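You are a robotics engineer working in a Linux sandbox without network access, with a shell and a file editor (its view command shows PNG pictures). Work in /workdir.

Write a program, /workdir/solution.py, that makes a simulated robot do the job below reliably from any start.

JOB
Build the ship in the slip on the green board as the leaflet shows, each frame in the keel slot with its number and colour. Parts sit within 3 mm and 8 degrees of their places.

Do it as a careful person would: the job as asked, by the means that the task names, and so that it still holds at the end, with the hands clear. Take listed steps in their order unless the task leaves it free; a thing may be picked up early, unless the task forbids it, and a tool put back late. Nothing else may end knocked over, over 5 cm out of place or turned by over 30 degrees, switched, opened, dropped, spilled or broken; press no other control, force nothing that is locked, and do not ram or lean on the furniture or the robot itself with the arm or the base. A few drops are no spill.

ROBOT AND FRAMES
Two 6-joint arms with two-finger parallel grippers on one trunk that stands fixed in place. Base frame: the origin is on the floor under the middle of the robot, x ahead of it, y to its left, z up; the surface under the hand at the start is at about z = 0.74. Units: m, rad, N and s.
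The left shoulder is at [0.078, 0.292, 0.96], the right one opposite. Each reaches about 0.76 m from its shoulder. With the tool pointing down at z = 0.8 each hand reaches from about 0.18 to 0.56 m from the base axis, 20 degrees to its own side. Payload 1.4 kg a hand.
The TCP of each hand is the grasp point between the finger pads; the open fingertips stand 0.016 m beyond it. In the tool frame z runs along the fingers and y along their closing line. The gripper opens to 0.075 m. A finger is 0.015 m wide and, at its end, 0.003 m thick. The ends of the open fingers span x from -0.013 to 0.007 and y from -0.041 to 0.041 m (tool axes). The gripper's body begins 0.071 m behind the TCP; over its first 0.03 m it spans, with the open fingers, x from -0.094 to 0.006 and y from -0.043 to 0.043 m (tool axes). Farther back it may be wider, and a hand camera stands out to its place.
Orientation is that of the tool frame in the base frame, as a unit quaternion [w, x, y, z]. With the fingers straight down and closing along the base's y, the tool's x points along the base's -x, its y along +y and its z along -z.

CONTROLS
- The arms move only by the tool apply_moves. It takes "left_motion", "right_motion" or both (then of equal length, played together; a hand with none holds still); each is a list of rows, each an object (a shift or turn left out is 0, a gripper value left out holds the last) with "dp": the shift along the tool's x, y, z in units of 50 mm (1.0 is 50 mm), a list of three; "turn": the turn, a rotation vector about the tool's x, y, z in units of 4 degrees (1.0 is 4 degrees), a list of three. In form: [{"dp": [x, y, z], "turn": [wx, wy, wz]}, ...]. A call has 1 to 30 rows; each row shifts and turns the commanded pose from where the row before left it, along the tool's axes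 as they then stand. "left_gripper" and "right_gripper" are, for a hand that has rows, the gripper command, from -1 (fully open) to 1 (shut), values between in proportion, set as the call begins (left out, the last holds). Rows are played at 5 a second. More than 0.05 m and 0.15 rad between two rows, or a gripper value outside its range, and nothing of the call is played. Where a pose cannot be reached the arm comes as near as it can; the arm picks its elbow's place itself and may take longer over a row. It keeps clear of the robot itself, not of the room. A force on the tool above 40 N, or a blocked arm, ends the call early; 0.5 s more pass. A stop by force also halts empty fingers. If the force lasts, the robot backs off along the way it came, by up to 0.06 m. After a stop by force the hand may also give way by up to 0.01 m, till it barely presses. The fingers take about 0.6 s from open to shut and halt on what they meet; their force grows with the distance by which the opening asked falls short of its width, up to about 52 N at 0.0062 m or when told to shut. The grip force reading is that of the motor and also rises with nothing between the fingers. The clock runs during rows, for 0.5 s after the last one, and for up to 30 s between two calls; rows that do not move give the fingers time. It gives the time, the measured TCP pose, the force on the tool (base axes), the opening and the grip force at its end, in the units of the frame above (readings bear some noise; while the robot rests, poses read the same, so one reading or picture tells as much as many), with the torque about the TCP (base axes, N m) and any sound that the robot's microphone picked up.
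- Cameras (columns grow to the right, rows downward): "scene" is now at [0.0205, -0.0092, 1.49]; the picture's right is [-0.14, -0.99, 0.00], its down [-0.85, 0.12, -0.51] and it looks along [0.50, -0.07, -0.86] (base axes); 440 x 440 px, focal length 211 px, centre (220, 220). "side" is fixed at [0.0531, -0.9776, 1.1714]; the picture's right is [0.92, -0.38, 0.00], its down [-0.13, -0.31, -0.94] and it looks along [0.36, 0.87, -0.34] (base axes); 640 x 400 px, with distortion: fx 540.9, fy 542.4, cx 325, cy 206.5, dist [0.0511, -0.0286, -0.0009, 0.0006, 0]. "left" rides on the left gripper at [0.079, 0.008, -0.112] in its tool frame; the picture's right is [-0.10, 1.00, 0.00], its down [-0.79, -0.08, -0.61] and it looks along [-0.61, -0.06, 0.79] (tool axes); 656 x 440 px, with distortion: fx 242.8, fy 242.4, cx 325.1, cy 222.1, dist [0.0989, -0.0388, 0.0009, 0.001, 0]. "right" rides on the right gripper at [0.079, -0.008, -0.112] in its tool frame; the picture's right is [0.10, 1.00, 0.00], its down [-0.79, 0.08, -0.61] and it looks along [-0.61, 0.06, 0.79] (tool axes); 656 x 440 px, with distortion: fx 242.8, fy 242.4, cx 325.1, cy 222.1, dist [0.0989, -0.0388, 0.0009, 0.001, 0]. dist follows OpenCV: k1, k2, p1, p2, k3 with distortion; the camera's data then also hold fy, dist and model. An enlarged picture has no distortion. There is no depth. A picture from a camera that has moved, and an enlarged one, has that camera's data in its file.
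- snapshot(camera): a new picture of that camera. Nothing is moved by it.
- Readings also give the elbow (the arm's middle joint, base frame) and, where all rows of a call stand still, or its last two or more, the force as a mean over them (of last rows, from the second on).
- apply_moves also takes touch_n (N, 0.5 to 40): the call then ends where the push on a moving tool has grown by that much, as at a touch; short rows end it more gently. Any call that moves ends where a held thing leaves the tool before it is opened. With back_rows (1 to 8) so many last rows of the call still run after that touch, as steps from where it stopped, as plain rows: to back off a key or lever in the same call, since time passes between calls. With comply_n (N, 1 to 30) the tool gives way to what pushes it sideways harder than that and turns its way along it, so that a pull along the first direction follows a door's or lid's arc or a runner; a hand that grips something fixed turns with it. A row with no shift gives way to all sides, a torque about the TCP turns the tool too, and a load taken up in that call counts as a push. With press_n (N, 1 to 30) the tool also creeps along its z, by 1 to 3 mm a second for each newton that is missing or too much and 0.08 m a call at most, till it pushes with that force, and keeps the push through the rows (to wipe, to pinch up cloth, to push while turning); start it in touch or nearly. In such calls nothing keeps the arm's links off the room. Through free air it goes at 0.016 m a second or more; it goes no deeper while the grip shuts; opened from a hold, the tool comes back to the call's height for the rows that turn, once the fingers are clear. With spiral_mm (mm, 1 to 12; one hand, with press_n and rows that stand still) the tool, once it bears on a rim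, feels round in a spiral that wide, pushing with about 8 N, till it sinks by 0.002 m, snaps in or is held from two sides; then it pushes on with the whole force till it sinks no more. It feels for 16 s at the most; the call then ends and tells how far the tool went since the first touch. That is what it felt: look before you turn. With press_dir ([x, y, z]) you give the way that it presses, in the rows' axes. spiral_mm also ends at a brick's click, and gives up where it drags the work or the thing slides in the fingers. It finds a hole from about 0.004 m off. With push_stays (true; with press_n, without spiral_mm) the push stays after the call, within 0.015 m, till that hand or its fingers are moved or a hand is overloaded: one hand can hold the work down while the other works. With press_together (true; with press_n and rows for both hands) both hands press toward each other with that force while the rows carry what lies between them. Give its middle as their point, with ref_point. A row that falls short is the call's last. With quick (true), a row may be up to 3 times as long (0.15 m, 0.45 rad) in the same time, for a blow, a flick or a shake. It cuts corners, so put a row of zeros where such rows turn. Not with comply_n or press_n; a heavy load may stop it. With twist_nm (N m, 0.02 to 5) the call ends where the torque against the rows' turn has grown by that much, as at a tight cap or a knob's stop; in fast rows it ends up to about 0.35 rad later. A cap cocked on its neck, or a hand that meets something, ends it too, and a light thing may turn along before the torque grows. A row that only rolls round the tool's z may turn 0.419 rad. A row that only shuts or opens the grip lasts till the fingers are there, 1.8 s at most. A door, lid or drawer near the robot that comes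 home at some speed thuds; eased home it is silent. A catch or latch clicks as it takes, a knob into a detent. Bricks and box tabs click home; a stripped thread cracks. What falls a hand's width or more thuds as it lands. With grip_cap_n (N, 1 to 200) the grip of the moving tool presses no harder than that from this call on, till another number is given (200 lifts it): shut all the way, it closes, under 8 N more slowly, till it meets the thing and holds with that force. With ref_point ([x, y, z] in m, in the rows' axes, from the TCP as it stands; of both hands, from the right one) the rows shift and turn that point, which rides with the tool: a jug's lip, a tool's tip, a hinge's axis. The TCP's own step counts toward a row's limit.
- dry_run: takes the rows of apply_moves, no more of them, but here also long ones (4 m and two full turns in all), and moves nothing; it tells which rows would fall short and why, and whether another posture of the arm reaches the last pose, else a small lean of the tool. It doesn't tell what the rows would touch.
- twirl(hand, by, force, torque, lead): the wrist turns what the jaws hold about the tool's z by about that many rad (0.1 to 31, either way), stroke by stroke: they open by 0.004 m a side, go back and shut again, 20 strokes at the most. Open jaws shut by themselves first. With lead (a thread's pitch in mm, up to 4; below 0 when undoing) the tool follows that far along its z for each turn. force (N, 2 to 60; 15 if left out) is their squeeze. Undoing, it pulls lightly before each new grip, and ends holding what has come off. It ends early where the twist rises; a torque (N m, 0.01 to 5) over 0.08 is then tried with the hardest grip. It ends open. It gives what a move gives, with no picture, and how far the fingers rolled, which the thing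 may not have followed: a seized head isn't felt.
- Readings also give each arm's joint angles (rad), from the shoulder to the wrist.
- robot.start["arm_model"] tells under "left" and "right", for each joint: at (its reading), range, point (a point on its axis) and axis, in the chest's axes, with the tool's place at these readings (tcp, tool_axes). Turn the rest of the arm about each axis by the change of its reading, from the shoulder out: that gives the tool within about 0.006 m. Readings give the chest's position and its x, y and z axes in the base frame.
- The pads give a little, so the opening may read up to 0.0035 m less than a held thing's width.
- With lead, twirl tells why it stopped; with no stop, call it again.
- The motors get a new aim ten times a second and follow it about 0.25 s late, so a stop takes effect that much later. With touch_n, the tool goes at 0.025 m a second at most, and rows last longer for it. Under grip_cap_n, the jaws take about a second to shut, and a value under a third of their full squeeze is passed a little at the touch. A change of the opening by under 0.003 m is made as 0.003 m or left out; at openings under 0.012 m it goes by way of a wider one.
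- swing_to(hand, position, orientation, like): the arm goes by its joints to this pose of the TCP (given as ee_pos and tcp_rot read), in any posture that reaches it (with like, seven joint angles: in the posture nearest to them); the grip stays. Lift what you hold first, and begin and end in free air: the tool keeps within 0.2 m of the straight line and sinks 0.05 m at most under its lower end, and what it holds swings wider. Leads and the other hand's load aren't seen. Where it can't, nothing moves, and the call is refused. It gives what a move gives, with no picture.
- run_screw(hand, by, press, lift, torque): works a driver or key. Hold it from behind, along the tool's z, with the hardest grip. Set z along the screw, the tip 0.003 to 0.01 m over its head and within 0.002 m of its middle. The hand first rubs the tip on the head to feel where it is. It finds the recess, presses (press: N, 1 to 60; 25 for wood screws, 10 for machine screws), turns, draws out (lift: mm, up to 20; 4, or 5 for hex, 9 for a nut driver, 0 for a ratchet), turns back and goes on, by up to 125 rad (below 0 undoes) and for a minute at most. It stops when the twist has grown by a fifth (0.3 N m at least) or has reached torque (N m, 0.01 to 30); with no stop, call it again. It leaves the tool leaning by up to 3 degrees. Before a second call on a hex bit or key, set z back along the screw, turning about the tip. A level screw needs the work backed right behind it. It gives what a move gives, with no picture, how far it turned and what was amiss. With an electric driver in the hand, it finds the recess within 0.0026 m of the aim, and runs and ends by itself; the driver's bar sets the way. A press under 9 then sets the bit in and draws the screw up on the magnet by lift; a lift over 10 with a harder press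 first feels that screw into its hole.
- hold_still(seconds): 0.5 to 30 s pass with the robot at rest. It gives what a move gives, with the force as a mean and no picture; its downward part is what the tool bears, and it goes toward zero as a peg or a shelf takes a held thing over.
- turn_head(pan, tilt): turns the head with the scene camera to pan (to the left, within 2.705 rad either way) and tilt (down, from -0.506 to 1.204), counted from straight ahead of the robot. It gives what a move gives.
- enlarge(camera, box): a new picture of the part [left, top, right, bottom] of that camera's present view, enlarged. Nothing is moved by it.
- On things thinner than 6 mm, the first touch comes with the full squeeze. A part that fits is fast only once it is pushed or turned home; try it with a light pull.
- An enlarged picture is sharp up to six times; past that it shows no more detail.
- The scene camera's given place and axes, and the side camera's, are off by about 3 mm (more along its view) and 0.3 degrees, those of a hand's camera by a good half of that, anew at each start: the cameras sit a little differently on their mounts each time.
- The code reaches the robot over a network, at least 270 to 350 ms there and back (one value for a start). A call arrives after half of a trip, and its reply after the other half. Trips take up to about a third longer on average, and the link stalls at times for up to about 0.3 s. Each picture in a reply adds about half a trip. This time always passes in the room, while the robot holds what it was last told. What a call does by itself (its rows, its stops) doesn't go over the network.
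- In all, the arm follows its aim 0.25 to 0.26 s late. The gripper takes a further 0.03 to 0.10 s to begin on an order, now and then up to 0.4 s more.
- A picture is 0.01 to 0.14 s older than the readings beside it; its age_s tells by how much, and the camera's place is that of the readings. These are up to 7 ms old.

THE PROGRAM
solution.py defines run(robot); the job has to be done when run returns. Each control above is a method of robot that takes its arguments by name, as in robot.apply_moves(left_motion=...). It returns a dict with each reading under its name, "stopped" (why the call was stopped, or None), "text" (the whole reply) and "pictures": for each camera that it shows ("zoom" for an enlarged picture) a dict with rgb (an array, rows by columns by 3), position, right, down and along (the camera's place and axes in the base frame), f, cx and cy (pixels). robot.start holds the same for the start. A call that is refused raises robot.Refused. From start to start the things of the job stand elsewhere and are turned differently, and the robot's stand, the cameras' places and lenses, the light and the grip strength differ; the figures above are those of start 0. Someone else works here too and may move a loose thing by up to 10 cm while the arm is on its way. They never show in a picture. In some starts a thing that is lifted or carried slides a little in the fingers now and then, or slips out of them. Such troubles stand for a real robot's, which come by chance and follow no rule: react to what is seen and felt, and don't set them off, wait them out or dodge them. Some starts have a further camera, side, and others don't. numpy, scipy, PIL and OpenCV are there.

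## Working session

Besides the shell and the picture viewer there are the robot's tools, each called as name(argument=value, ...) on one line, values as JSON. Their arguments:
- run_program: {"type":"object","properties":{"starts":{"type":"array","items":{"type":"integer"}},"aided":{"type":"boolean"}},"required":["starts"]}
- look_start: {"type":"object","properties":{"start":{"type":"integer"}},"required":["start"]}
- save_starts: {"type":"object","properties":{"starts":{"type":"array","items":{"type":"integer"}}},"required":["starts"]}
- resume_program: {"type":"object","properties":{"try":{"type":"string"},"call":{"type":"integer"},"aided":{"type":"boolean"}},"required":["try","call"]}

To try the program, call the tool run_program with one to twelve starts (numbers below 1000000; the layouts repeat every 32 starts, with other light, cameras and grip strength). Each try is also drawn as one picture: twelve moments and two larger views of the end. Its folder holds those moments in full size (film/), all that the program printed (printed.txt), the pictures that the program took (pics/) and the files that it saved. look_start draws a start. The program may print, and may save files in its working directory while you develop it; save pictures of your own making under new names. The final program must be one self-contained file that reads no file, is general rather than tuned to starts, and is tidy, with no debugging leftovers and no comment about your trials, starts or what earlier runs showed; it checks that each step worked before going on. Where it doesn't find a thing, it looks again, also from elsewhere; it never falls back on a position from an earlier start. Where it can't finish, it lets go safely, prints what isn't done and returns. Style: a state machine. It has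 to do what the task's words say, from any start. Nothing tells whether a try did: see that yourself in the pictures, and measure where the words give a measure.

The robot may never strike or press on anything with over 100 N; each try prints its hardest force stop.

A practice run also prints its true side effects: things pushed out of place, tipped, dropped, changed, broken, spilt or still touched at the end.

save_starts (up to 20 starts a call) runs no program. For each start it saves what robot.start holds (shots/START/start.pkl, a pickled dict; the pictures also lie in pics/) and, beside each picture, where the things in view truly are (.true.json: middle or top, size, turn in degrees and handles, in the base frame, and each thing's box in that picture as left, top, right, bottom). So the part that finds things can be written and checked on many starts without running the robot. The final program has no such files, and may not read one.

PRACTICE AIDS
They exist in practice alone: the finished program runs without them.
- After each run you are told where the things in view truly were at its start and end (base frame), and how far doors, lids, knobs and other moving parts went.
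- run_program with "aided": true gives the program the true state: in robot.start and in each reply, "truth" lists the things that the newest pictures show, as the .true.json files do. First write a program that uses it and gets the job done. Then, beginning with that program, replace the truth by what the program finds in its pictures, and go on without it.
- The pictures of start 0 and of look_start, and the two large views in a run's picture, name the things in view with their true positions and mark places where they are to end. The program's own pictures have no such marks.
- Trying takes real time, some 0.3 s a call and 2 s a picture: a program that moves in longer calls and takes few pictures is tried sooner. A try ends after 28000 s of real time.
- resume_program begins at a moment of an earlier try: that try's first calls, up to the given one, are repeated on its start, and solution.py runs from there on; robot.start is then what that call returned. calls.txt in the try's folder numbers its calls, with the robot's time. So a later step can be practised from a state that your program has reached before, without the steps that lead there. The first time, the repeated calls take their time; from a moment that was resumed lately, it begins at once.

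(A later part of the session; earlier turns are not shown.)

run_program(starts=[80,66,92,77,95,64,65,68,70,88,71,89])

```text
start 80: the program ran to its end; ended at 1588 s after 723 calls; force stops 0; side effects: none; picture: runs/036_start80/film.png
truly, at the start (base frame, m): plywood keel middle [0.23, 0.004, 0.783], turned -90.0 degrees; number one frame middle [0.27, 0.369, 0.773], turned -90.0 degrees; number two frame middle [0.41, 0.323, 0.773], turned -90.0 degrees; number three frame middle [0.27, 0.277, 0.773], turned -90.0 degrees; number four frame middle [0.41, 0.415, 0.773], turned -90.0 degrees; number five frame middle [0.27, 0.415, 0.773], turned -90.0 degrees; number six frame middle [0.41, 0.277, 0.773], turned -90.0 degrees; number seven frame middle [0.27, 0.323, 0.773], turned -90.0 degrees; number eight frame middle [0.41, 0.369, 0.773], turned -90.0 degrees; number nine frame middle [0.41, 0.231, 0.773], turned -90.0 degrees; aft deck middle [0.483, -0.357, 0.755], turned 113.0 degrees; fore deck middle [0.313, -0.412, 0.755], turned -93.0 degrees; white deckhouse middle [0.185, -0.179, 0.759], turned -32.0 degrees; cargo grating middle [0.193, -0.038, 0.755], turned -59.0 degrees; brass capstan middle [0.266, -0.137, 0.756], turned -24.0 degrees; water cask middle [0.278, 0.037, 0.755], turned 119.0 degrees
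truly, at the end (base frame, m): plywood keel middle [0.37, -0.001, 0.797], turned -90.0 degrees; number one frame middle [0.37, 0.134, 0.803], turned -90.0 degrees; number two frame middle [0.37, 0.104, 0.803], turned -90.0 degrees; number three frame middle [0.37, 0.074, 0.803], turned -90.0 degrees; number four frame middle [0.37, 0.044, 0.803], turned -90.0 degrees; number five frame middle [0.37, 0.014, 0.803], turned -90.0 degrees; number six frame middle [0.37, -0.015, 0.803], turned -90.0 degrees; number seven frame middle [0.37, -0.045, 0.803], turned -90.0 degrees; number eight frame middle [0.37, -0.075, 0.803], turned -90.0 degrees; number nine frame middle [0.37, -0.106, 0.803], turned -90.0 degrees; aft deck middle [0.37, 0.093, 0.831], turned -90.0 degrees; fore deck middle [0.37, -0.062, 0.831], turned -90.0 degrees; white deckhouse middle [0.37, 0.101, 0.839], turned 90.0 degrees; cargo grating middle [0.37, -0.032, 0.835], turned 0.0 degrees; brass capstan middle [0.37, -0.098, 0.836], turned -96.0 degrees; water cask middle [0.345, 0.04, 0.835], turned 157.0 degrees
The ship is built.

start 66: the program ran to its end; ended at 1776 s after 795 calls; force stops 0; side effects: none; picture: runs/036_start66/film.png
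truly, at the start (base frame, m): plywood keel middle [0.38, -0.096, 0.783], turned -90.0 degrees; number one frame middle [0.42, 0.269, 0.773], turned -90.0 degrees; number two frame middle [0.56, 0.223, 0.773], turned -90.0 degrees; number three frame middle [0.42, 0.177, 0.773], turned -90.0 degrees; number four frame middle [0.56, 0.315, 0.773], turned -90.0 degrees; number five frame middle [0.42, 0.315, 0.773], turned -90.0 degrees; number six frame middle [0.56, 0.177, 0.773], turned -90.0 degrees; number seven frame middle [0.42, 0.223, 0.773], turned -90.0 degrees; number eight frame middle [0.56, 0.269, 0.773], turned -90.0 degrees; number nine frame middle [0.56, 0.131, 0.773], turned -90.0 degrees; aft deck middle [0.612, -0.388, 0.755], turned -88.0 degrees; fore deck middle [0.422, -0.369, 0.755], turned -16.0 degrees; white deckhouse middle [0.429, -0.138, 0.759], turned -124.0 degrees; cargo grating middle [0.429, -0.266, 0.755], turned -62.0 degrees; brass capstan middle [0.398, -0.501, 0.756], turned -179.0 degrees; water cask middle [0.631, -0.152, 0.755], turned 68.0 degrees
truly, at the end (base frame, m): plywood keel middle [0.52, -0.102, 0.797], turned -90.0 degrees; number one frame middle [0.52, 0.034, 0.803], turned -90.0 degrees; number two frame middle [0.52, 0.004, 0.803], turned -90.0 degrees; number three frame middle [0.52, -0.026, 0.803], turned -90.0 degrees; number four frame middle [0.52, -0.056, 0.803], turned -90.0 degrees; number five frame middle [0.52, -0.086, 0.803], turned -90.0 degrees; number six frame middle [0.52, -0.116, 0.803], turned -91.0 degrees; number seven frame middle [0.52, -0.146, 0.803], turned -90.0 degrees; number eight frame middle [0.52, -0.176, 0.803], turned -90.0 degrees; number nine frame middle [0.52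, -0.205, 0.803], turned -90.0 degrees; aft deck middle [0.52, -0.006, 0.831], turned -90.0 degrees; fore deck middle [0.521, -0.162, 0.831], turned -90.0 degrees; white deckhouse middle [0.52, 0.0, 0.839], turned -90.0 degrees; cargo grating middle [0.521, -0.132, 0.835], turned -90.0 degrees; brass capstan middle [0.521, -0.198, 0.836], turned 127.0 degrees; water cask middle [0.545, -0.059, 0.835], turned -157.0 degrees
inspect: the aft mast leans by 3.0 mm
The ship is built.

start 92: the program ran to its end; ended at 1498 s after 647 calls; force stops 0; side effects: none; picture: runs/036_start92/film.png
truly, at the start (base frame, m): plywood keel middle [0.33, -0.196, 0.783], turned -90.0 degrees; number one frame middle [0.37, 0.169, 0.773], turned -90.0 degrees; number two frame middle [0.51, 0.123, 0.773], turned -90.0 degrees; number three frame middle [0.37, 0.077, 0.773], turned -90.0 degrees; number four frame middle [0.51, 0.215, 0.773], turned -90.0 degrees; number five frame middle [0.37, 0.215, 0.773], turned -90.0 degrees; number six frame middle [0.51, 0.077, 0.773], turned -90.0 degrees; number seven frame middle [0.37, 0.123, 0.773], turned -90.0 degrees; number eight frame middle [0.51, 0.169, 0.773], turned -90.0 degrees; number nine frame middle [0.51, 0.031, 0.773], turned -90.0 degrees; aft deck middle [0.613, -0.497, 0.753], turned -109.0 degrees; fore deck middle [0.43, -0.498, 0.755], turned -90.0 degrees; white deckhouse middle [0.547, -0.327, 0.759], turned 88.0 degrees; cargo grating middle [0.505, -0.47, 0.755], turned 0.0 degrees; brass capstan middle [0.267, -0.44, 0.756], turned 38.0 degrees; water cask middle [0.527, -0.008, 0.755], turned 159.0 degrees
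truly, at the end (base frame, m): plywood keel middle [0.47, -0.202, 0.797], turned -90.0 degrees; number one frame middle [0.471, -0.066, 0.803], turned -90.0 degrees; number two frame middle [0.471, -0.096, 0.803], turned -90.0 degrees; number three frame middle [0.471, -0.126, 0.803], turned -90.0 degrees; number four frame middle [0.471, -0.156, 0.803], turned -90.0 degrees; number five frame middle [0.471, -0.186, 0.803], turned -90.0 degrees; number six frame middle [0.471, -0.216, 0.803], turned -90.0 degrees; number seven frame middle [0.471, -0.246, 0.803], turned -90.0 degrees; number eight frame middle [0.471, -0.276, 0.803], turned -90.0 degrees; number nine frame middle [0.471, -0.306, 0.803], turned -90.0 degrees; aft deck middle [0.471, -0.106, 0.831], turned -90.0 degrees; fore deck middle [0.47, -0.262, 0.831], turned -90.0 degrees; white deckhouse middle [0.471, -0.1, 0.839], turned 90.0 degrees; cargo grating middle [0.47, -0.232, 0.835], turned 90.0 degrees; brass capstan middle [0.471, -0.298, 0.836], turned 79.0 degrees; water cask middle [0.496, -0.16, 0.835], turned -148.0 degrees
inspect: the aft mast leans by 4.4 mm
The ship is built.

start 77: the program ran to its end; ended at 1481 s after 637 calls; force stops 0; side effects: none; picture: runs/036_start77/film.png
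truly, at the start (base frame, m): plywood keel middle [0.38, -0.046, 0.783], turned -90.0 degrees; number one frame middle [0.42, 0.319, 0.773], turned -90.0 degrees; number two frame middle [0.56, 0.273, 0.773], turned -90.0 degrees; number three frame middle [0.42, 0.227, 0.773], turned -90.0 degrees; number four frame middle [0.56, 0.365, 0.773], turned -90.0 degrees; number five frame middle [0.42, 0.365, 0.773], turned -90.0 degrees; number six frame middle [0.56, 0.227, 0.773], turned -90.0 degrees; number seven frame middle [0.42, 0.273, 0.773], turned -90.0 degrees; number eight frame middle [0.56, 0.319, 0.773], turned -90.0 degrees; number nine frame middle [0.56, 0.181, 0.773], turned -90.0 degrees; aft deck middle [0.625, -0.375, 0.755], turned 95.0 degrees; fore deck middle [0.48, -0.348, 0.755], turned -90.0 degrees; white deckhouse middle [0.306, -0.427, 0.758], turned -107.0 degrees; cargo grating middle [0.479, -0.48, 0.753], turned 145.0 degrees; brass capstan middle [0.444, -0.161, 0.756], turned 82.0 degrees; water cask middle [0.355, -0.159, 0.755], turned 121.0 degrees
truly, at the end (base frame, m): plywood keel middle [0.52, -0.051, 0.797], turned -90.0 degrees; number one frame middle [0.52, 0.085, 0.803], turned -90.0 degrees; number two frame middle [0.52, 0.055, 0.803], turned -90.0 degrees; number three frame middle [0.52, 0.025, 0.803], turned -90.0 degrees; number four frame middle [0.52, -0.005, 0.803], turned -90.0 degrees; number five frame middle [0.52, -0.035, 0.803], turned -90.0 degrees; number six frame middle [0.52, -0.065, 0.803], turned -90.0 degrees; number seven frame middle [0.52, -0.095, 0.803], turned -90.0 degrees; number eight frame middle [0.52, -0.125, 0.803], turned -90.0 degrees; number nine frame middle [0.52, -0.155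, 0.803], turned -90.0 degrees; aft deck middle [0.52, 0.044, 0.831], turned -90.0 degrees; fore deck middle [0.52, -0.111, 0.831], turned -90.0 degrees; white deckhouse middle [0.519, 0.051, 0.839], turned 90.0 degrees; cargo grating middle [0.52, -0.081, 0.835], turned -180.0 degrees; brass capstan middle [0.52, -0.147, 0.836], turned -124.0 degrees; water cask middle [0.544, -0.009, 0.835], turned -144.0 degrees
The ship is built.

start 95: the program ran to its end; ended at 1679 s after 752 calls; force stops 0; side effects: none; picture: runs/036_start95/film.png
truly, at the start (base frame, m): plywood keel middle [0.28, -0.146, 0.783], turned -90.0 degrees; number one frame middle [0.32, 0.219, 0.773], turned -90.0 degrees; number two frame middle [0.46, 0.173, 0.773], turned -90.0 degrees; number three frame middle [0.32, 0.127, 0.773], turned -90.0 degrees; number four frame middle [0.46, 0.265, 0.773], turned -90.0 degrees; number five frame middle [0.32, 0.265, 0.773], turned -90.0 degrees; number six frame middle [0.46, 0.127, 0.773], turned -90.0 degrees; number seven frame middle [0.32, 0.173, 0.773], turned -90.0 degrees; number eight frame middle [0.46, 0.219, 0.773], turned -90.0 degrees; number nine frame middle [0.46, 0.081, 0.773], turned -90.0 degrees; aft deck middle [0.526, -0.499, 0.755], turned 8.0 degrees; fore deck middle [0.38, -0.448, 0.755], turned -90.0 degrees; white deckhouse middle [0.559, -0.402, 0.758], turned -166.0 degrees; cargo grating middle [0.242, -0.444, 0.755], turned 16.0 degrees; brass capstan middle [0.309, -0.27, 0.756], turned 50.0 degrees; water cask middle [0.243, -0.284, 0.755], turned 133.0 degrees
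truly, at the end (base frame, m): plywood keel middle [0.42, -0.152, 0.797], turned -90.0 degrees; number one frame middle [0.42, -0.016, 0.803], turned -90.0 degrees; number two frame middle [0.42, -0.046, 0.803], turned -90.0 degrees; number three frame middle [0.42, -0.076, 0.803], turned -90.0 degrees; number four frame middle [0.42, -0.106, 0.803], turned -90.0 degrees; number five frame middle [0.42, -0.136, 0.803], turned -90.0 degrees; number six frame middle [0.42, -0.166, 0.803], turned -90.0 degrees; number seven frame middle [0.42, -0.196, 0.803], turned -90.0 degrees; number eight frame middle [0.42, -0.226, 0.803], turned -90.0 degrees; number nine frame middle [0.42, -0.256, 0.803], turned -90.0 degrees; aft deck middle [0.42, -0.057, 0.831], turned -90.0 degrees; fore deck middle [0.42, -0.212, 0.831], turned -90.0 degrees; white deckhouse middle [0.42, -0.05, 0.839], turned -90.0 degrees; cargo grating middle [0.42, -0.182, 0.835], turned 90.0 degrees; brass capstan middle [0.42, -0.247, 0.836], turned 149.0 degrees; water cask middle [0.445, -0.11, 0.835], turned 44.0 degrees
work_in: the aft deck does not go in
carry: the right arm cannot reach that far
The ship is built.

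start 64: the program ran to its end; ended at 1781 s after 794 calls; force stops 0; side effects: none; picture: runs/036_start64/film.png
truly, at the start (base frame, m): plywood keel middle [0.33, -0.096, 0.783], turned -90.0 degrees; number one frame middle [0.37, 0.269, 0.773], turned -90.0 degrees; number two frame middle [0.51, 0.223, 0.773], turned -90.0 degrees; number three frame middle [0.37, 0.177, 0.773], turned -90.0 degrees; number four frame middle [0.51, 0.315, 0.773], turned -90.0 degrees; number five frame middle [0.37, 0.315, 0.773], turned -90.0 degrees; number six frame middle [0.51, 0.177, 0.773], turned -90.0 degrees; number seven frame middle [0.37, 0.223, 0.773], turned -90.0 degrees; number eight frame middle [0.51, 0.269, 0.773], turned -90.0 degrees; number nine frame middle [0.51, 0.131, 0.773], turned -90.0 degrees; aft deck middle [0.57, -0.399, 0.755], turned 16.0 degrees; fore deck middle [0.43, -0.398, 0.755], turned -90.0 degrees; white deckhouse middle [0.275, -0.192, 0.759], turned -112.0 degrees; cargo grating middle [0.391, -0.271, 0.755], turned 133.0 degrees; brass capstan middle [0.452, -0.504, 0.756], turned -150.0 degrees; water cask middle [0.4, 0.13, 0.755], turned 150.0 degrees
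truly, at the end (base frame, m): plywood keel middle [0.47, -0.101, 0.797], turned -90.0 degrees; number one frame middle [0.47, 0.035, 0.803], turned -90.0 degrees; number two frame middle [0.47, 0.005, 0.803], turned -90.0 degrees; number three frame middle [0.47, -0.025, 0.803], turned -90.0 degrees; number four frame middle [0.47, -0.055, 0.803], turned -90.0 degrees; number five frame middle [0.47, -0.085, 0.803], turned -90.0 degrees; number six frame middle [0.47, -0.115, 0.803], turned -90.0 degrees; number seven frame middle [0.47, -0.145, 0.803], turned -90.0 degrees; number eight frame middle [0.47, -0.175, 0.803], turned -90.0 degrees; number nine frame middle [0.47, -0.205, 0.803], turned -90.0 degrees; aft deck middle [0.47, -0.006, 0.831], turned -90.0 degrees; fore deck middle [0.471, -0.161, 0.831], turned -90.0 degrees; white deckhouse middle [0.47, 0.001, 0.839], turned -90.0 degrees; cargo grating middle [0.471, -0.131, 0.835], turned 90.0 degrees; brass capstan middle [0.471, -0.196, 0.836], turned -79.0 degrees; water cask middle [0.495, -0.059, 0.835], turned 146.0 degrees
inspect: the aft mast leans by 3.7 mm
inspect: the fore mast leans by 3.1 mm
inspect: the aft mast leans by 4.6 mm
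inspect: the fore mast leans by 5.7 mm
inspect: the aft mast leans by 5.0 mm
inspect: the fore mast leans by 3.9 mm
inspect: the fore mast leans by 3.3 mm
inspect: the aft mast leans by 3.5 mm
The ship is built.

start 65: the program ran to its end; ended at 1320 s after 588 calls; force stops 0; side effects: none; picture: runs/036_start65/film.png
truly, at the start (base frame, m): plywood keel middle [0.38, -0.046, 0.783], turned -90.0 degrees; number one frame middle [0.42, 0.319, 0.773], turned -90.0 degrees; number two frame middle [0.56, 0.273, 0.773], turned -90.0 degrees; number three frame middle [0.42, 0.227, 0.773], turned -90.0 degrees; number four frame middle [0.56, 0.365, 0.773], turned -90.0 degrees; number five frame middle [0.42, 0.365, 0.773], turned -90.0 degrees; number six frame middle [0.56, 0.227, 0.773], turned -90.0 degrees; number seven frame middle [0.42, 0.273, 0.773], turned -90.0 degrees; number eight frame middle [0.56, 0.319, 0.773], turned -90.0 degrees; number nine frame middle [0.56, 0.181, 0.773], turned -90.0 degrees; aft deck middle [0.648, -0.352, 0.755], turned -29.0 degrees; fore deck middle [0.48, -0.348, 0.755], turned -90.0 degrees; white deckhouse middle [0.401, -0.276, 0.759], turned -112.0 degrees; cargo grating middle [0.307, -0.467, 0.754], turned 12.0 degrees; brass capstan middle [0.41, -0.442, 0.756], turned 111.0 degrees; water cask middle [0.35, -0.181, 0.755], turned -113.0 degrees
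truly, at the end (base frame, m): plywood keel middle [0.52, -0.051, 0.797], turned -90.0 degrees; number one frame middle [0.52, 0.085, 0.803], turned -90.0 degrees; number two frame middle [0.52, 0.055, 0.803], turned -90.0 degrees; number three frame middle [0.52, 0.025, 0.803], turned -90.0 degrees; number four frame middle [0.52, -0.005, 0.803], turned -90.0 degrees; number five frame middle [0.52, -0.035, 0.803], turned -90.0 degrees; number six frame middle [0.52, -0.065, 0.803], turned -90.0 degrees; number seven frame middle [0.52, -0.095, 0.803], turned -90.0 degrees; number eight frame middle [0.52, -0.125, 0.803], turned -90.0 degrees; number nine frame middle [0.52, -0.155, 0.803], turned -91.0 degrees; aft deck middle [0.52, 0.044, 0.831], turned -90.0 degrees; fore deck middle [0.52, -0.112, 0.831], turned -90.0 degrees; white deckhouse middle [0.52, 0.05, 0.839], turned -90.0 degrees; cargo grating middle [0.52, -0.081, 0.835], turned 0.0 degrees; brass capstan middle [0.519, -0.148, 0.836], turned 168.0 degrees; water cask middle [0.545, -0.009, 0.835], turned -102.0 degrees
The ship is built.

start 68: the program ran to its end; ended at 1551 s after 670 calls; force stops 0; side effects: none; picture: runs/036_start68/film.png
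truly, at the start (base frame, m): plywood keel middle [0.33, -0.146, 0.783], turned -90.0 degrees; number one frame middle [0.37, 0.219, 0.773], turned -90.0 degrees; number two frame middle [0.51, 0.173, 0.773], turned -90.0 degrees; number three frame middle [0.37, 0.127, 0.773], turned -90.0 degrees; number four frame middle [0.51, 0.265, 0.773], turned -90.0 degrees; number five frame middle [0.37, 0.265, 0.773], turned -90.0 degrees; number six frame middle [0.51, 0.127, 0.773], turned -90.0 degrees; number seven frame middle [0.37, 0.173, 0.773], turned -90.0 degrees; number eight frame middle [0.51, 0.219, 0.773], turned -90.0 degrees; number nine frame middle [0.51, 0.081, 0.773], turned -90.0 degrees; aft deck middle [0.605, -0.456, 0.754], turned 63.0 degrees; fore deck middle [0.39, -0.584, 0.754], turned -83.0 degrees; white deckhouse middle [0.377, -0.218, 0.759], turned -125.0 degrees; cargo grating middle [0.296, -0.262, 0.755], turned -102.0 degrees; brass capstan middle [0.331, -0.382, 0.756], turned 162.0 degrees; water cask middle [0.575, -0.209, 0.755], turned 88.0 degrees
truly, at the end (base frame, m): plywood keel middle [0.47, -0.152, 0.797], turned -90.0 degrees; number one frame middle [0.47, -0.016, 0.803], turned -90.0 degrees; number two frame middle [0.47, -0.046, 0.803], turned -90.0 degrees; number three frame middle [0.47, -0.076, 0.803], turned -90.0 degrees; number four frame middle [0.47, -0.106, 0.803], turned -90.0 degrees; number five frame middle [0.47, -0.136, 0.803], turned -90.0 degrees; number six frame middle [0.47, -0.166, 0.803], turned -90.0 degrees; number seven frame middle [0.47, -0.196, 0.803], turned -90.0 degrees; number eight frame middle [0.47, -0.226, 0.803], turned -90.0 degrees; number nine frame middle [0.47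, -0.256, 0.803], turned -90.0 degrees; aft deck middle [0.47, -0.057, 0.831], turned -90.0 degrees; fore deck middle [0.47, -0.212, 0.831], turned -90.0 degrees; white deckhouse middle [0.47, -0.05, 0.839], turned -90.0 degrees; cargo grating middle [0.47, -0.182, 0.835], turned -180.0 degrees; brass capstan middle [0.47, -0.248, 0.836], turned 166.0 degrees; water cask middle [0.495, -0.11, 0.835], turned 108.0 degrees
inspect: the aft mast leans by 3.7 mm
The ship is built.

start 70: the program ran to its end; ended at 1503 s after 654 calls; force stops 0; side effects: none; picture: runs/036_start70/film.png
truly, at the start (base frame, m): plywood keel middle [0.33, -0.046, 0.783], turned -90.0 degrees; number one frame middle [0.37, 0.319, 0.773], turned -90.0 degrees; number two frame middle [0.51, 0.273, 0.773], turned -90.0 degrees; number three frame middle [0.37, 0.227, 0.773], turned -90.0 degrees; number four frame middle [0.51, 0.365, 0.773], turned -90.0 degrees; number five frame middle [0.37, 0.365, 0.773], turned -90.0 degrees; number six frame middle [0.51, 0.227, 0.773], turned -90.0 degrees; number seven frame middle [0.37, 0.273, 0.773], turned -90.0 degrees; number eight frame middle [0.51, 0.319, 0.773], turned -90.0 degrees; number nine frame middle [0.51, 0.181, 0.773], turned -90.0 degrees; aft deck middle [0.591, -0.364, 0.755], turned -35.0 degrees; fore deck middle [0.43, -0.348, 0.755], turned -90.0 degrees; white deckhouse middle [0.271, -0.181, 0.759], turned -96.0 degrees; cargo grating middle [0.267, -0.325, 0.755], turned 175.0 degrees; brass capstan middle [0.372, -0.206, 0.756], turned 124.0 degrees; water cask middle [0.56, -0.093, 0.755], turned -118.0 degrees
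truly, at the end (base frame, m): plywood keel middle [0.47, -0.051, 0.797], turned -90.0 degrees; number one frame middle [0.47, 0.085, 0.803], turned -90.0 degrees; number two frame middle [0.47, 0.055, 0.803], turned -90.0 degrees; number three frame middle [0.47, 0.025, 0.803], turned -90.0 degrees; number four frame middle [0.47, -0.005, 0.803], turned -90.0 degrees; number five frame middle [0.47, -0.035, 0.803], turned -90.0 degrees; number six frame middle [0.47, -0.065, 0.803], turned -90.0 degrees; number seven frame middle [0.47, -0.095, 0.803], turned -90.0 degrees; number eight frame middle [0.47, -0.125, 0.803], turned -90.0 degrees; number nine frame middle [0.47, -0.155, 0.803], turned -90.0 degrees; aft deck middle [0.47, 0.045, 0.831], turned -90.0 degrees; fore deck middle [0.47, -0.111, 0.831], turned -90.0 degrees; white deckhouse middle [0.47, 0.051, 0.839], turned -90.0 degrees; cargo grating middle [0.47, -0.081, 0.835], turned -180.0 degrees; brass capstan middle [0.47, -0.148, 0.836], turned -97.0 degrees; water cask middle [0.445, -0.009, 0.835], turned -101.0 degrees
The ship is built.

start 88: the program ran to its end; ended at 2845 s after 1128 calls; force stops 0; side effects: none; picture: runs/036_start88/film.png
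truly, at the start (base frame, m): plywood keel middle [0.28, -0.046, 0.783], turned -90.0 degrees; number one frame middle [0.32, 0.319, 0.773], turned -90.0 degrees; number two frame middle [0.46, 0.273, 0.773], turned -90.0 degrees; number three frame middle [0.32, 0.227, 0.773], turned -90.0 degrees; number four frame middle [0.46, 0.365, 0.773], turned -90.0 degrees; number five frame middle [0.32, 0.365, 0.773], turned -90.0 degrees; number six frame middle [0.46, 0.227, 0.773], turned -90.0 degrees; number seven frame middle [0.32, 0.273, 0.773], turned -90.0 degrees; number eight frame middle [0.46, 0.319, 0.773], turned -90.0 degrees; number nine frame middle [0.46, 0.181, 0.773], turned -90.0 degrees; aft deck middle [0.552, -0.415, 0.755], turned 150.0 degrees; fore deck middle [0.38, -0.348, 0.755], turned -90.0 degrees; white deckhouse middle [0.231, -0.269, 0.759], turned -173.0 degrees; cargo grating middle [0.279, -0.383, 0.755], turned -147.0 degrees; brass capstan middle [0.49, -0.194, 0.756], turned -32.0 degrees; water cask middle [0.56, 0.118, 0.747], turned -52.0 degrees
truly, at the end (base frame, m): plywood keel middle [0.424, -0.053, 0.797], turned -90.0 degrees; number one frame middle [0.424, 0.083, 0.803], turned -90.0 degrees; number two frame middle [0.424, 0.053, 0.803], turned -90.0 degrees; number three frame middle [0.424, 0.023, 0.803], turned -90.0 degrees; number four frame middle [0.424, -0.007, 0.803], turned -90.0 degrees; number five frame middle [0.424, -0.037, 0.803], turned -90.0 degrees; number six frame middle [0.424, -0.067, 0.803], turned -90.0 degrees; number seven frame middle [0.424, -0.097, 0.803], turned -90.0 degrees; number eight frame middle [0.424, -0.127, 0.803], turned -90.0 degrees; number nine frame middle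 [0.424, -0.157, 0.803], turned -90.0 degrees; aft deck middle [0.424, 0.042, 0.831], turned -90.0 degrees; fore deck middle [0.424, -0.113, 0.831], turned -90.0 degrees; white deckhouse middle [0.424, 0.048, 0.839], turned -90.0 degrees; cargo grating middle [0.423, -0.083, 0.835], turned -90.0 degrees; brass capstan middle [0.49, -0.194, 0.756], turned -32.0 degrees; water cask middle [0.396, -0.038, 0.831], turned -8.0 degrees
work_in: the frame 5 does not go in
work_in: the frame 5 does not go in
work_in: the near cask does not go in
set_down: there is no place to put down the near cask
work_in: the near cask does not go in
set_down: there is no place to put down the near cask
work_in: the near cask does not go in
set_down: there is no place to put down the near cask
set_down: there is no place to put down the near cask
set_down: there is no place to put down the near cask
set_down: there is no place to put down the near cask
Not done: near cask, capstan, aft mast, fore mast

start 71: the program ran to its end; ended at 1657 s after 722 calls; force stops 0; side effects: none; picture: runs/036_start71/film.png
truly, at the start (base frame, m): plywood keel middle [0.23, -0.096, 0.783], turned -90.0 degrees; number one frame middle [0.27, 0.269, 0.773], turned -90.0 degrees; number two frame middle [0.41, 0.223, 0.773], turned -90.0 degrees; number three frame middle [0.27, 0.177, 0.773], turned -90.0 degrees; number four frame middle [0.41, 0.315, 0.773], turned -90.0 degrees; number five frame middle [0.27, 0.315, 0.773], turned -90.0 degrees; number six frame middle [0.41, 0.177, 0.773], turned -90.0 degrees; number seven frame middle [0.27, 0.223, 0.773], turned -90.0 degrees; number eight frame middle [0.41, 0.269, 0.773], turned -90.0 degrees; number nine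 frame middle [0.41, 0.131, 0.773], turned -90.0 degrees; aft deck middle [0.469, -0.395, 0.755], turned 144.0 degrees; fore deck middle [0.33, -0.398, 0.755], turned -90.0 degrees; white deckhouse middle [0.167, -0.471, 0.759], turned -155.0 degrees; cargo grating middle [0.333, -0.272, 0.755], turned -97.0 degrees; brass capstan middle [0.418, -0.268, 0.756], turned -173.0 degrees; water cask middle [0.315, 0.118, 0.755], turned -32.0 degrees
truly, at the end (base frame, m): plywood keel middle [0.371, -0.102, 0.797], turned -90.0 degrees; number one frame middle [0.37, 0.034, 0.803], turned -90.0 degrees; number two frame middle [0.371, 0.004, 0.803], turned -90.0 degrees; number three frame middle [0.371, -0.026, 0.803], turned -90.0 degrees; number four frame middle [0.371, -0.056, 0.803], turned -90.0 degrees; number five frame middle [0.371, -0.086, 0.803], turned -90.0 degrees; number six frame middle [0.371, -0.116, 0.803], turned -90.0 degrees; number seven frame middle [0.371, -0.146, 0.803], turned -90.0 degrees; number eight frame middle [0.371, -0.176, 0.803], turned -90.0 degrees; number nine frame middle [0.371, -0.205, 0.803], turned -90.0 degrees; aft deck middle [0.371, -0.007, 0.831], turned -90.0 degrees; fore deck middle [0.371, -0.162, 0.831], turned -90.0 degrees; white deckhouse middle [0.37, 0.0, 0.839], turned -90.0 degrees; cargo grating middle [0.371, -0.132, 0.835], turned 90.0 degrees; brass capstan middle [0.371, -0.198, 0.836], turned -105.0 degrees; water cask middle [0.396, -0.06, 0.835], turned -62.0 degrees
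inspect: the aft mast leans by 2.6 mm
The ship is built.

start 89: the program ran to its end; ended at 1446 s after 647 calls; force stops 0; side effects: none; picture: runs/036_start89/film.png
truly, at the start (base frame, m): plywood keel middle [0.33, 0.004, 0.783], turned -90.0 degrees; number one frame middle [0.37, 0.369, 0.773], turned -90.0 degrees; number two frame middle [0.51, 0.323, 0.773], turned -90.0 degrees; number three frame middle [0.37, 0.277, 0.773], turned -90.0 degrees; number four frame middle [0.51, 0.415, 0.773], turned -90.0 degrees; number five frame middle [0.37, 0.415, 0.773], turned -90.0 degrees; number six frame middle [0.51, 0.277, 0.773], turned -90.0 degrees; number seven frame middle [0.37, 0.323, 0.773], turned -90.0 degrees; number eight frame middle [0.51, 0.369, 0.773], turned -90.0 degrees; number nine frame middle [0.51, 0.231, 0.773], turned -90.0 degrees; aft deck middle [0.468, -0.263, 0.755], turned 176.0 degrees; fore deck middle [0.419, -0.414, 0.755], turned -68.0 degrees; white deckhouse middle [0.285, -0.349, 0.759], turned -150.0 degrees; cargo grating middle [0.363, -0.101, 0.755], turned 76.0 degrees; brass capstan middle [0.613, -0.258, 0.748], turned 91.0 degrees; water cask middle [0.45, 0.226, 0.755], turned 137.0 degrees
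truly, at the end (base frame, m): plywood keel middle [0.47, -0.001, 0.797], turned -90.0 degrees; number one frame middle [0.47, 0.136, 0.803], turned -90.0 degrees; number two frame middle [0.47, 0.106, 0.803], turned -90.0 degrees; number three frame middle [0.47, 0.075, 0.803], turned -90.0 degrees; number four frame middle [0.47, 0.045, 0.803], turned -90.0 degrees; number five frame middle [0.47, 0.015, 0.803], turned -90.0 degrees; number six frame middle [0.47, -0.014, 0.803], turned -90.0 degrees; number seven frame middle [0.47, -0.045, 0.803], turned -90.0 degrees; number eight frame middle [0.47, -0.075, 0.803], turned -90.0 degrees; number nine frame middle [0.47, -0.105, 0.803], turned -90.0 degrees; aft deck middle [0.471, 0.095, 0.831], turned -90.0 degrees; fore deck middle [0.47, -0.061, 0.831], turned -90.0 degrees; white deckhouse middle [0.47, 0.101, 0.839], turned -90.0 degrees; cargo grating middle [0.47, -0.031, 0.835], turned 0.0 degrees; brass capstan middle [0.471, -0.096, 0.836], turned 124.0 degrees; water cask middle [0.495, 0.042, 0.835], turned 96.0 degrees
inspect: the fore mast leans by 2.6 mm
inspect: the fore mast leans by 2.6 mm
The ship is built.
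```

```bash
cd /workdir; cat sm.py | head -30; ./sm.py 036 | cut -c1-260
```

```text
#!/usr/bin/env python3
# sm.py RUNPREFIX [-v part]: one line per part attempt
import sys,re,glob
for d in sorted(glob.glob(f'/workdir/runs/{sys.argv[1]}*'),key=lambda d:(d.split('_')[0],int(d.split('start')[1].split('_')[0]))):
    try: lines=open(d+'/log.txt').read().split('\n')
    except FileNotFoundError: continue
    out=[]; cur=None; t='?'
    for l in lines:
        m=re.match(r'\[(\d+) t=(\d+) real=(\d+)(?: cpu=\d+)?\] (\w+) ?(.*)',l)
        if m:
            t=m[2]
            if m[4]=='approach': out.append(f'{m[5].replace("frame ","f").replace(" ","_")}@{m[1]}{arm}:'); last=None
            elif m[4] in('seek','survey') and out: out[-1]+=f' <{m[4]}@{m[1]}>'
            continue
        m=re.match(r'\s+plan .* (left|right) cost .* to (\S+) \[(.*)\]',l)
        if m: arm=m[1][0].upper()+('~' if m[2]=='board/slip' and 'keel' not in l else '')
        m=re.match(r'\s+gate (\S+)',l)
        if m and out:
            if m[1]==last: out[-1]=out[-1][:-1]+str(min(9,int(out[-1][-1])+1)) if out[-1][-1].isdigit() else out[-1]+'1'
            else: out[-1]+='1'
            last=m[1]
        if 'EXC' in l or 'STOP' in l or 'Error' in l or ('missing' in l and '[]' not in l):
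            e='!'+l.strip().replace('EXC Trouble','')[:70]+' '; last=None
            if sum(o.startswith(e) for o in out)<3: out.append(e)
    print(d.split('/')[-1],f't={t}',' '.join(out))
036_start64 t=1778 !missing ['far cask 1.19', 'near cask 1.19', 'capstan 1.19']  keel@37R:3111 f1@74L:2121 f2@102L:1111 f3@126L:3111 f4@153L:3111 f5@181L:2112 f6@208L:2222 f7@239L:3123 f8@273L:1132 f9@304R:2131 aft_deck@334R~:41 aft_deck@367R:3213 fore_deck@41
036_start65 t=1310 !missing ['aft deck 1.12', 'far cask 1.19', 'near cask 1.19', 'capstan   keel@34R:3113 f1@83L:2112 f2@111L:2121 f3@138L:2112 f4@165L:1121 f5@191L:2121 f6@218L:2121 f7@246L:1112 f8@271L:1112 f9@297L:2132 aft_deck@330R:211 fore_deck@360R:2331 
036_start66 t=1767 !missing ['far cask 1.19', 'near cask 1.03', 'capstan 1.19']  far_cask@72R~:21 near_cask@94R~:13 keel@119R:2113 f1@159L:3121 f2@189L:2111 f3@214L:1112 f4@239L:3121 f5@268L:3113 f6@300L:2113 f7@330L:3123 f8@363L~:311 f8@390R:1111 f9@414R:1143
036_start68 t=1541 !missing ['aft deck 1.11', 'fore deck 1.07', 'far cask 1.19', 'near cas  keel@75R:2112 f1@112L:2112 f2@140L:1111 f3@164L:1131 f4@191L:2111 f5@216L:2123 f6@249R:2111 f7@275R:2111 f8@302L~:311 f8@329R:2111 f9@354R:1111 aft_deck@378R~:31 aft_de
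036_start70 t=1499 !missing ['aft deck 1.19', 'far cask 1.19', 'near cask 1.19', 'capstan   keel@34R:2113 f1@80L:3111 f2@108L:1111 f3@131L:1121 f4@157L:3111 f5@184L:3121 f6@213L:2123 f7@245L:2113 f8@274L:2123 f9@305L:3233 aft_deck@344R:2121241 fore_deck@400R:3
036_start71 t=1648 !missing ['deckhouse 0.00', 'far cask 1.19', 'near cask 1.19', 'capstan  capstan@67R~:11 keel@87R:2111 f1@120L:2111 f2@145L:2121 f3@172L:2111 f4@197L:1111 f5@220L:2111 f6@245L:2112 f7@272L~:111 f7@293L:2112 f8@320L:2112 f9@348R:2151 aft_deck
036_start77 t=1477 !missing ['far cask 1.19', 'near cask 1.19', 'capstan 1.19']  keel@29R:3123 f1@81L:2112 f2@108L:2131 f3@137L:1111 f4@160L:2112 f5@187L:3111 f6@214L:2112 f7@241L:3122 f8@272L:3112 f9@302L:2113 aft_deck@332R~:21 aft_deck@359R:2211 fore_deck@39
036_start80 t=1579 !missing ['deckhouse 0.94', 'far cask 1.19', 'near cask 1.19', 'capstan  keel@34R:2112 f1@77L:2111 f2@103L:2111 f3@128L:2111 f4@153L:1121 f5@179L:2111 f6@204L:3111 f7@231L:2111 f8@256L:2111 f9@282L:3151 aft_deck@318R:2351 fore_deck@370R:1851
036_start88 t=2836 !missing ['aft deck 1.17', 'far cask 1.19', 'near cask 0.88', 'capstan   near_cask@42L~:21 keel@64L:2113 f1@102L:2112 f2@129L:2111 f3@154L:1111 f4@178L:2111 f5@204L:219 !('the frame 5 does not go in') 1219 !('the frame 5 does not go in') 119
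036_start89 t=1437 !missing ['far cask 1.19', 'near cask 1.19', 'capstan 1.02']  keel@37R:4113 f1@83L:2111 f2@109L:2111 f3@134L:1112 f4@159L:2111 f5@184L:3111 f6@211L:1111 f7@234L:2112 f8@261L:2111 f9@286L:2112 aft_deck@314R:1113 fore_deck@350R:2151 deckhouse@
036_start92 t=1488 !missing ['aft deck 1.18', 'far cask 1.19', 'near cask 1.19', 'capstan   deckhouse@32R~: <seek@35> <survey@35> deckhouse@43R~:21 keel@65R:2111 f1@104L:3111 f2@132L:2123 f3@165R:1111 f4@189L:1112 f5@215L~:211 f5@240R:1111 f6@263R:2111 f7@288R
036_start95 t=1671 !missing ['far cask 1.19', 'near cask 1.19', 'capstan 1.19']  keel@31R:1111 f1@68L:1111 f2@91L:2112 f3@120R:2131 f4@150L:2123 f5@182L~:251 f5@213L:3131 f6@246R:2121 f7@274R:2121 f8@302L~:211 f8@326R:2111 f9@352R:1111 aft_deck@376R:42222619 !
```

```bash
cd /workdir; grep -v '^   f[0-9]\|^      gate' runs/036_start88/log.txt | cut -c1-170 | awk '/near cask|frame 5|EXC|merit|missing/' | head -150
```

```text
   missing ['aft deck 1.17', 'far cask 1.19', 'near cask 0.88', 'capstan 1.19']
   merit 1.17 [ 555.5 -417.8  753.6] tilt 0
   merit 1.45 [ 554.7 -416.6  755.2] tilt 0
   merit 1.99 [528.1  20.  755. ] tilt 0
[26 t=66 real=205 cpu=34] comb near cask
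   merit 1.07 [562.3 116.8 747.2] tilt 96
[29 t=72 real=223 cpu=38] choose near cask
[29 t=72 real=223 cpu=38] comb near cask
   merit 1.53 [562.3 116.9 747.1] tilt 96
[32 t=79 real=234 cpu=41] choose near cask
   merit 1.97 [ 492.2 -196.1  756. ] tilt 0
   plan near cask left cost 65.8 spot [0.  5.  8.3] lean -60 to board/slip [-85.   25.    7.2]
[36 t=123 real=403 cpu=119] calibrate near cask
[42 t=137 real=423 cpu=121] choose near cask
   plan near cask left cost 65.1 spot [0.  5.  8.3] lean -60 to board/slip [-85.   25.    7.2]
[42 t=137 real=519 cpu=191] approach near cask
[45 t=170 real=547 cpu=192] grasp near cask
[51 t=186 real=564 cpu=192] carry near cask
[54 t=194 real=578 cpu=194] line_up near cask
[58 t=205 real=596 cpu=194] work_in near cask
[60 t=208 real=601 cpu=194] release near cask
[63 t=214 real=608 cpu=194] check near cask
[64 t=214 real=610 cpu=195] choose near cask
   plan frame 5 left cost 3.7 spot [23.  0. 40.] lean 21 to keel [ 0.   0.  15.7]
[204 t=500 real=1131 cpu=238] approach frame 5
[207 t=504 real=1138 cpu=239] grasp frame 5
[212 t=516 real=1153 cpu=241] carry frame 5
[215 t=523 real=1167 cpu=243] line_up frame 5
[219 t=536 real=1188 cpu=245] work_in frame 5
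   EXC Trouble('the frame 5 does not go in')
[299 t=740 real=1657 cpu=268] recover frame 5
[300 t=745 real=1666 cpu=268] carry frame 5
[303 t=746 real=1675 cpu=271] line_up frame 5
[307 t=760 real=1698 cpu=272] work_in frame 5
   EXC Trouble('the frame 5 does not go in')
[387 t=965 real=2171 cpu=299] recover frame 5
[388 t=970 real=2182 cpu=299] set_down frame 5
[388 t=970 real=2182 cpu=299] carry frame 5
[391 t=975 real=2193 cpu=301] line_up frame 5
[393 t=982 real=2203 cpu=302] work_in frame 5
[455 t=1138 real=2481 cpu=315] release frame 5
[458 t=1145 real=2489 cpu=315] check frame 5
[459 t=1145 real=2490 cpu=315] choose frame 5
   plan frame 5 left cost 1.9 spot [-23.   0.  40.] lean 28 to keel [ 0.   0.  15.7]
[459 t=1145 real=2490 cpu=315] approach frame 5
[462 t=1148 real=2497 cpu=317] grasp frame 5
[467 t=1160 real=2512 cpu=318] carry frame 5
[470 t=1166 real=2525 cpu=320] line_up frame 5
[474 t=1179 real=2544 cpu=321] work_in frame 5
[480 t=1192 real=2572 cpu=323] release frame 5
[483 t=1199 real=2581 cpu=323] check frame 5
[484 t=1199 real=2582 cpu=323] choose frame 5
   plan near cask left cost 27.0 spot [-0.   5.3 15.4] lean -42 to aft deck [-25. -53.   4.]
[811 t=1946 real=4213 cpu=462] approach near cask
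[814 t=1951 real=4220 cpu=464] grasp near cask
[817 t=1962 real=4229 cpu=464] seek near cask
[817 t=1962 real=4229 cpu=464] survey near cask
   missing ['near cask 1.19']
[825 t=1969 real=4249 cpu=476] choose near cask
[825 t=1969 real=4249 cpu=476] comb near cask
   merit 1.76 [334.6   1.  751.8] tilt 85
[829 t=1992 real=4267 cpu=478] choose near cask
   plan near cask left cost 63.0 spot [ 0.   5.3 12. ] lean 50 to board/slip [-130.   240.     7.2]
[829 t=1992 real=4328 cpu=539] approach near cask
[832 t=2027 real=4372 cpu=541] grasp near cask
[837 t=2040 real=4384 cpu=543] carry near cask
[840 t=2044 real=4393 cpu=545] line_up near cask
[842 t=2052 real=4401 cpu=546] work_in near cask
[844 t=2056 real=4405 cpu=547] release near cask
[847 t=2062 real=4411 cpu=547] check near cask
[848 t=2062 real=4412 cpu=547] choose near cask
   plan near cask right cost 18.7 spot [-0.   3.8 11.4] lean -42 to aft deck [-25. -53.   4.]
[849 t=2071 real=4417 cpu=548] approach near cask
[853 t=2079 real=4425 cpu=550] grasp near cask
[859 t=2094 real=4438 cpu=551] carry near cask
[862 t=2103 real=4452 cpu=555] line_up near cask
[864 t=2112 real=4462 cpu=556] work_in near cask
   EXC Trouble('the near cask does not go in')
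[944 t=2324 real=5148 cpu=588] recover near cask
[945 t=2328 real=5161 cpu=588] set_down near cask
   EXC Trouble('there is no place to put down the near cask')
[945 t=2328 real=5161 cpu=589] recover near cask
[946 t=2332 real=5166 cpu=589] carry near cask
[949 t=2333 real=5174 cpu=593] line_up near cask
[951 t=2342 real=5184 cpu=594] work_in near cask
   EXC Trouble('the near cask does not go in')
[1031 t=2570 real=5861 cpu=627] recover near cask
[1032 t=2574 real=5874 cpu=627] set_down near cask
   EXC Trouble('there is no place to put down the near cask')
[1032 t=2574 real=5874 cpu=628] recover near cask
[1033 t=2578 real=5878 cpu=628] carry near cask
[1036 t=2579 real=5886 cpu=632] line_up near cask
[1038 t=2588 real=5895 cpu=633] work_in near cask
   EXC Trouble('the near cask does not go in')
[1118 t=2808 real=6621 cpu=667] recover near cask
[1119 t=2812 real=6634 cpu=667] set_down near cask
   EXC Trouble('there is no place to put down the near cask')
[1119 t=2812 real=6634 cpu=668] recover near cask
[1120 t=2816 real=6638 cpu=668] set_down near cask
   EXC Trouble('there is no place to put down the near cask')
[1120 t=2816 real=6639 cpu=668] recover near cask
[1121 t=2819 real=6643 cpu=668] set_down near cask
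   EXC Trouble('there is no place to put down the near cask')
[1121 t=2819 real=6643 cpu=669] recover near cask
[1122 t=2823 real=6648 cpu=669] set_down near cask
   EXC Trouble('there is no place to put down the near cask')
[1122 t=2823 real=6648 cpu=670] recover near cask
[1123 t=2826 real=6652 cpu=670] let_go near cask
[1126 t=2836 real=6678 cpu=670] finish near cask
```

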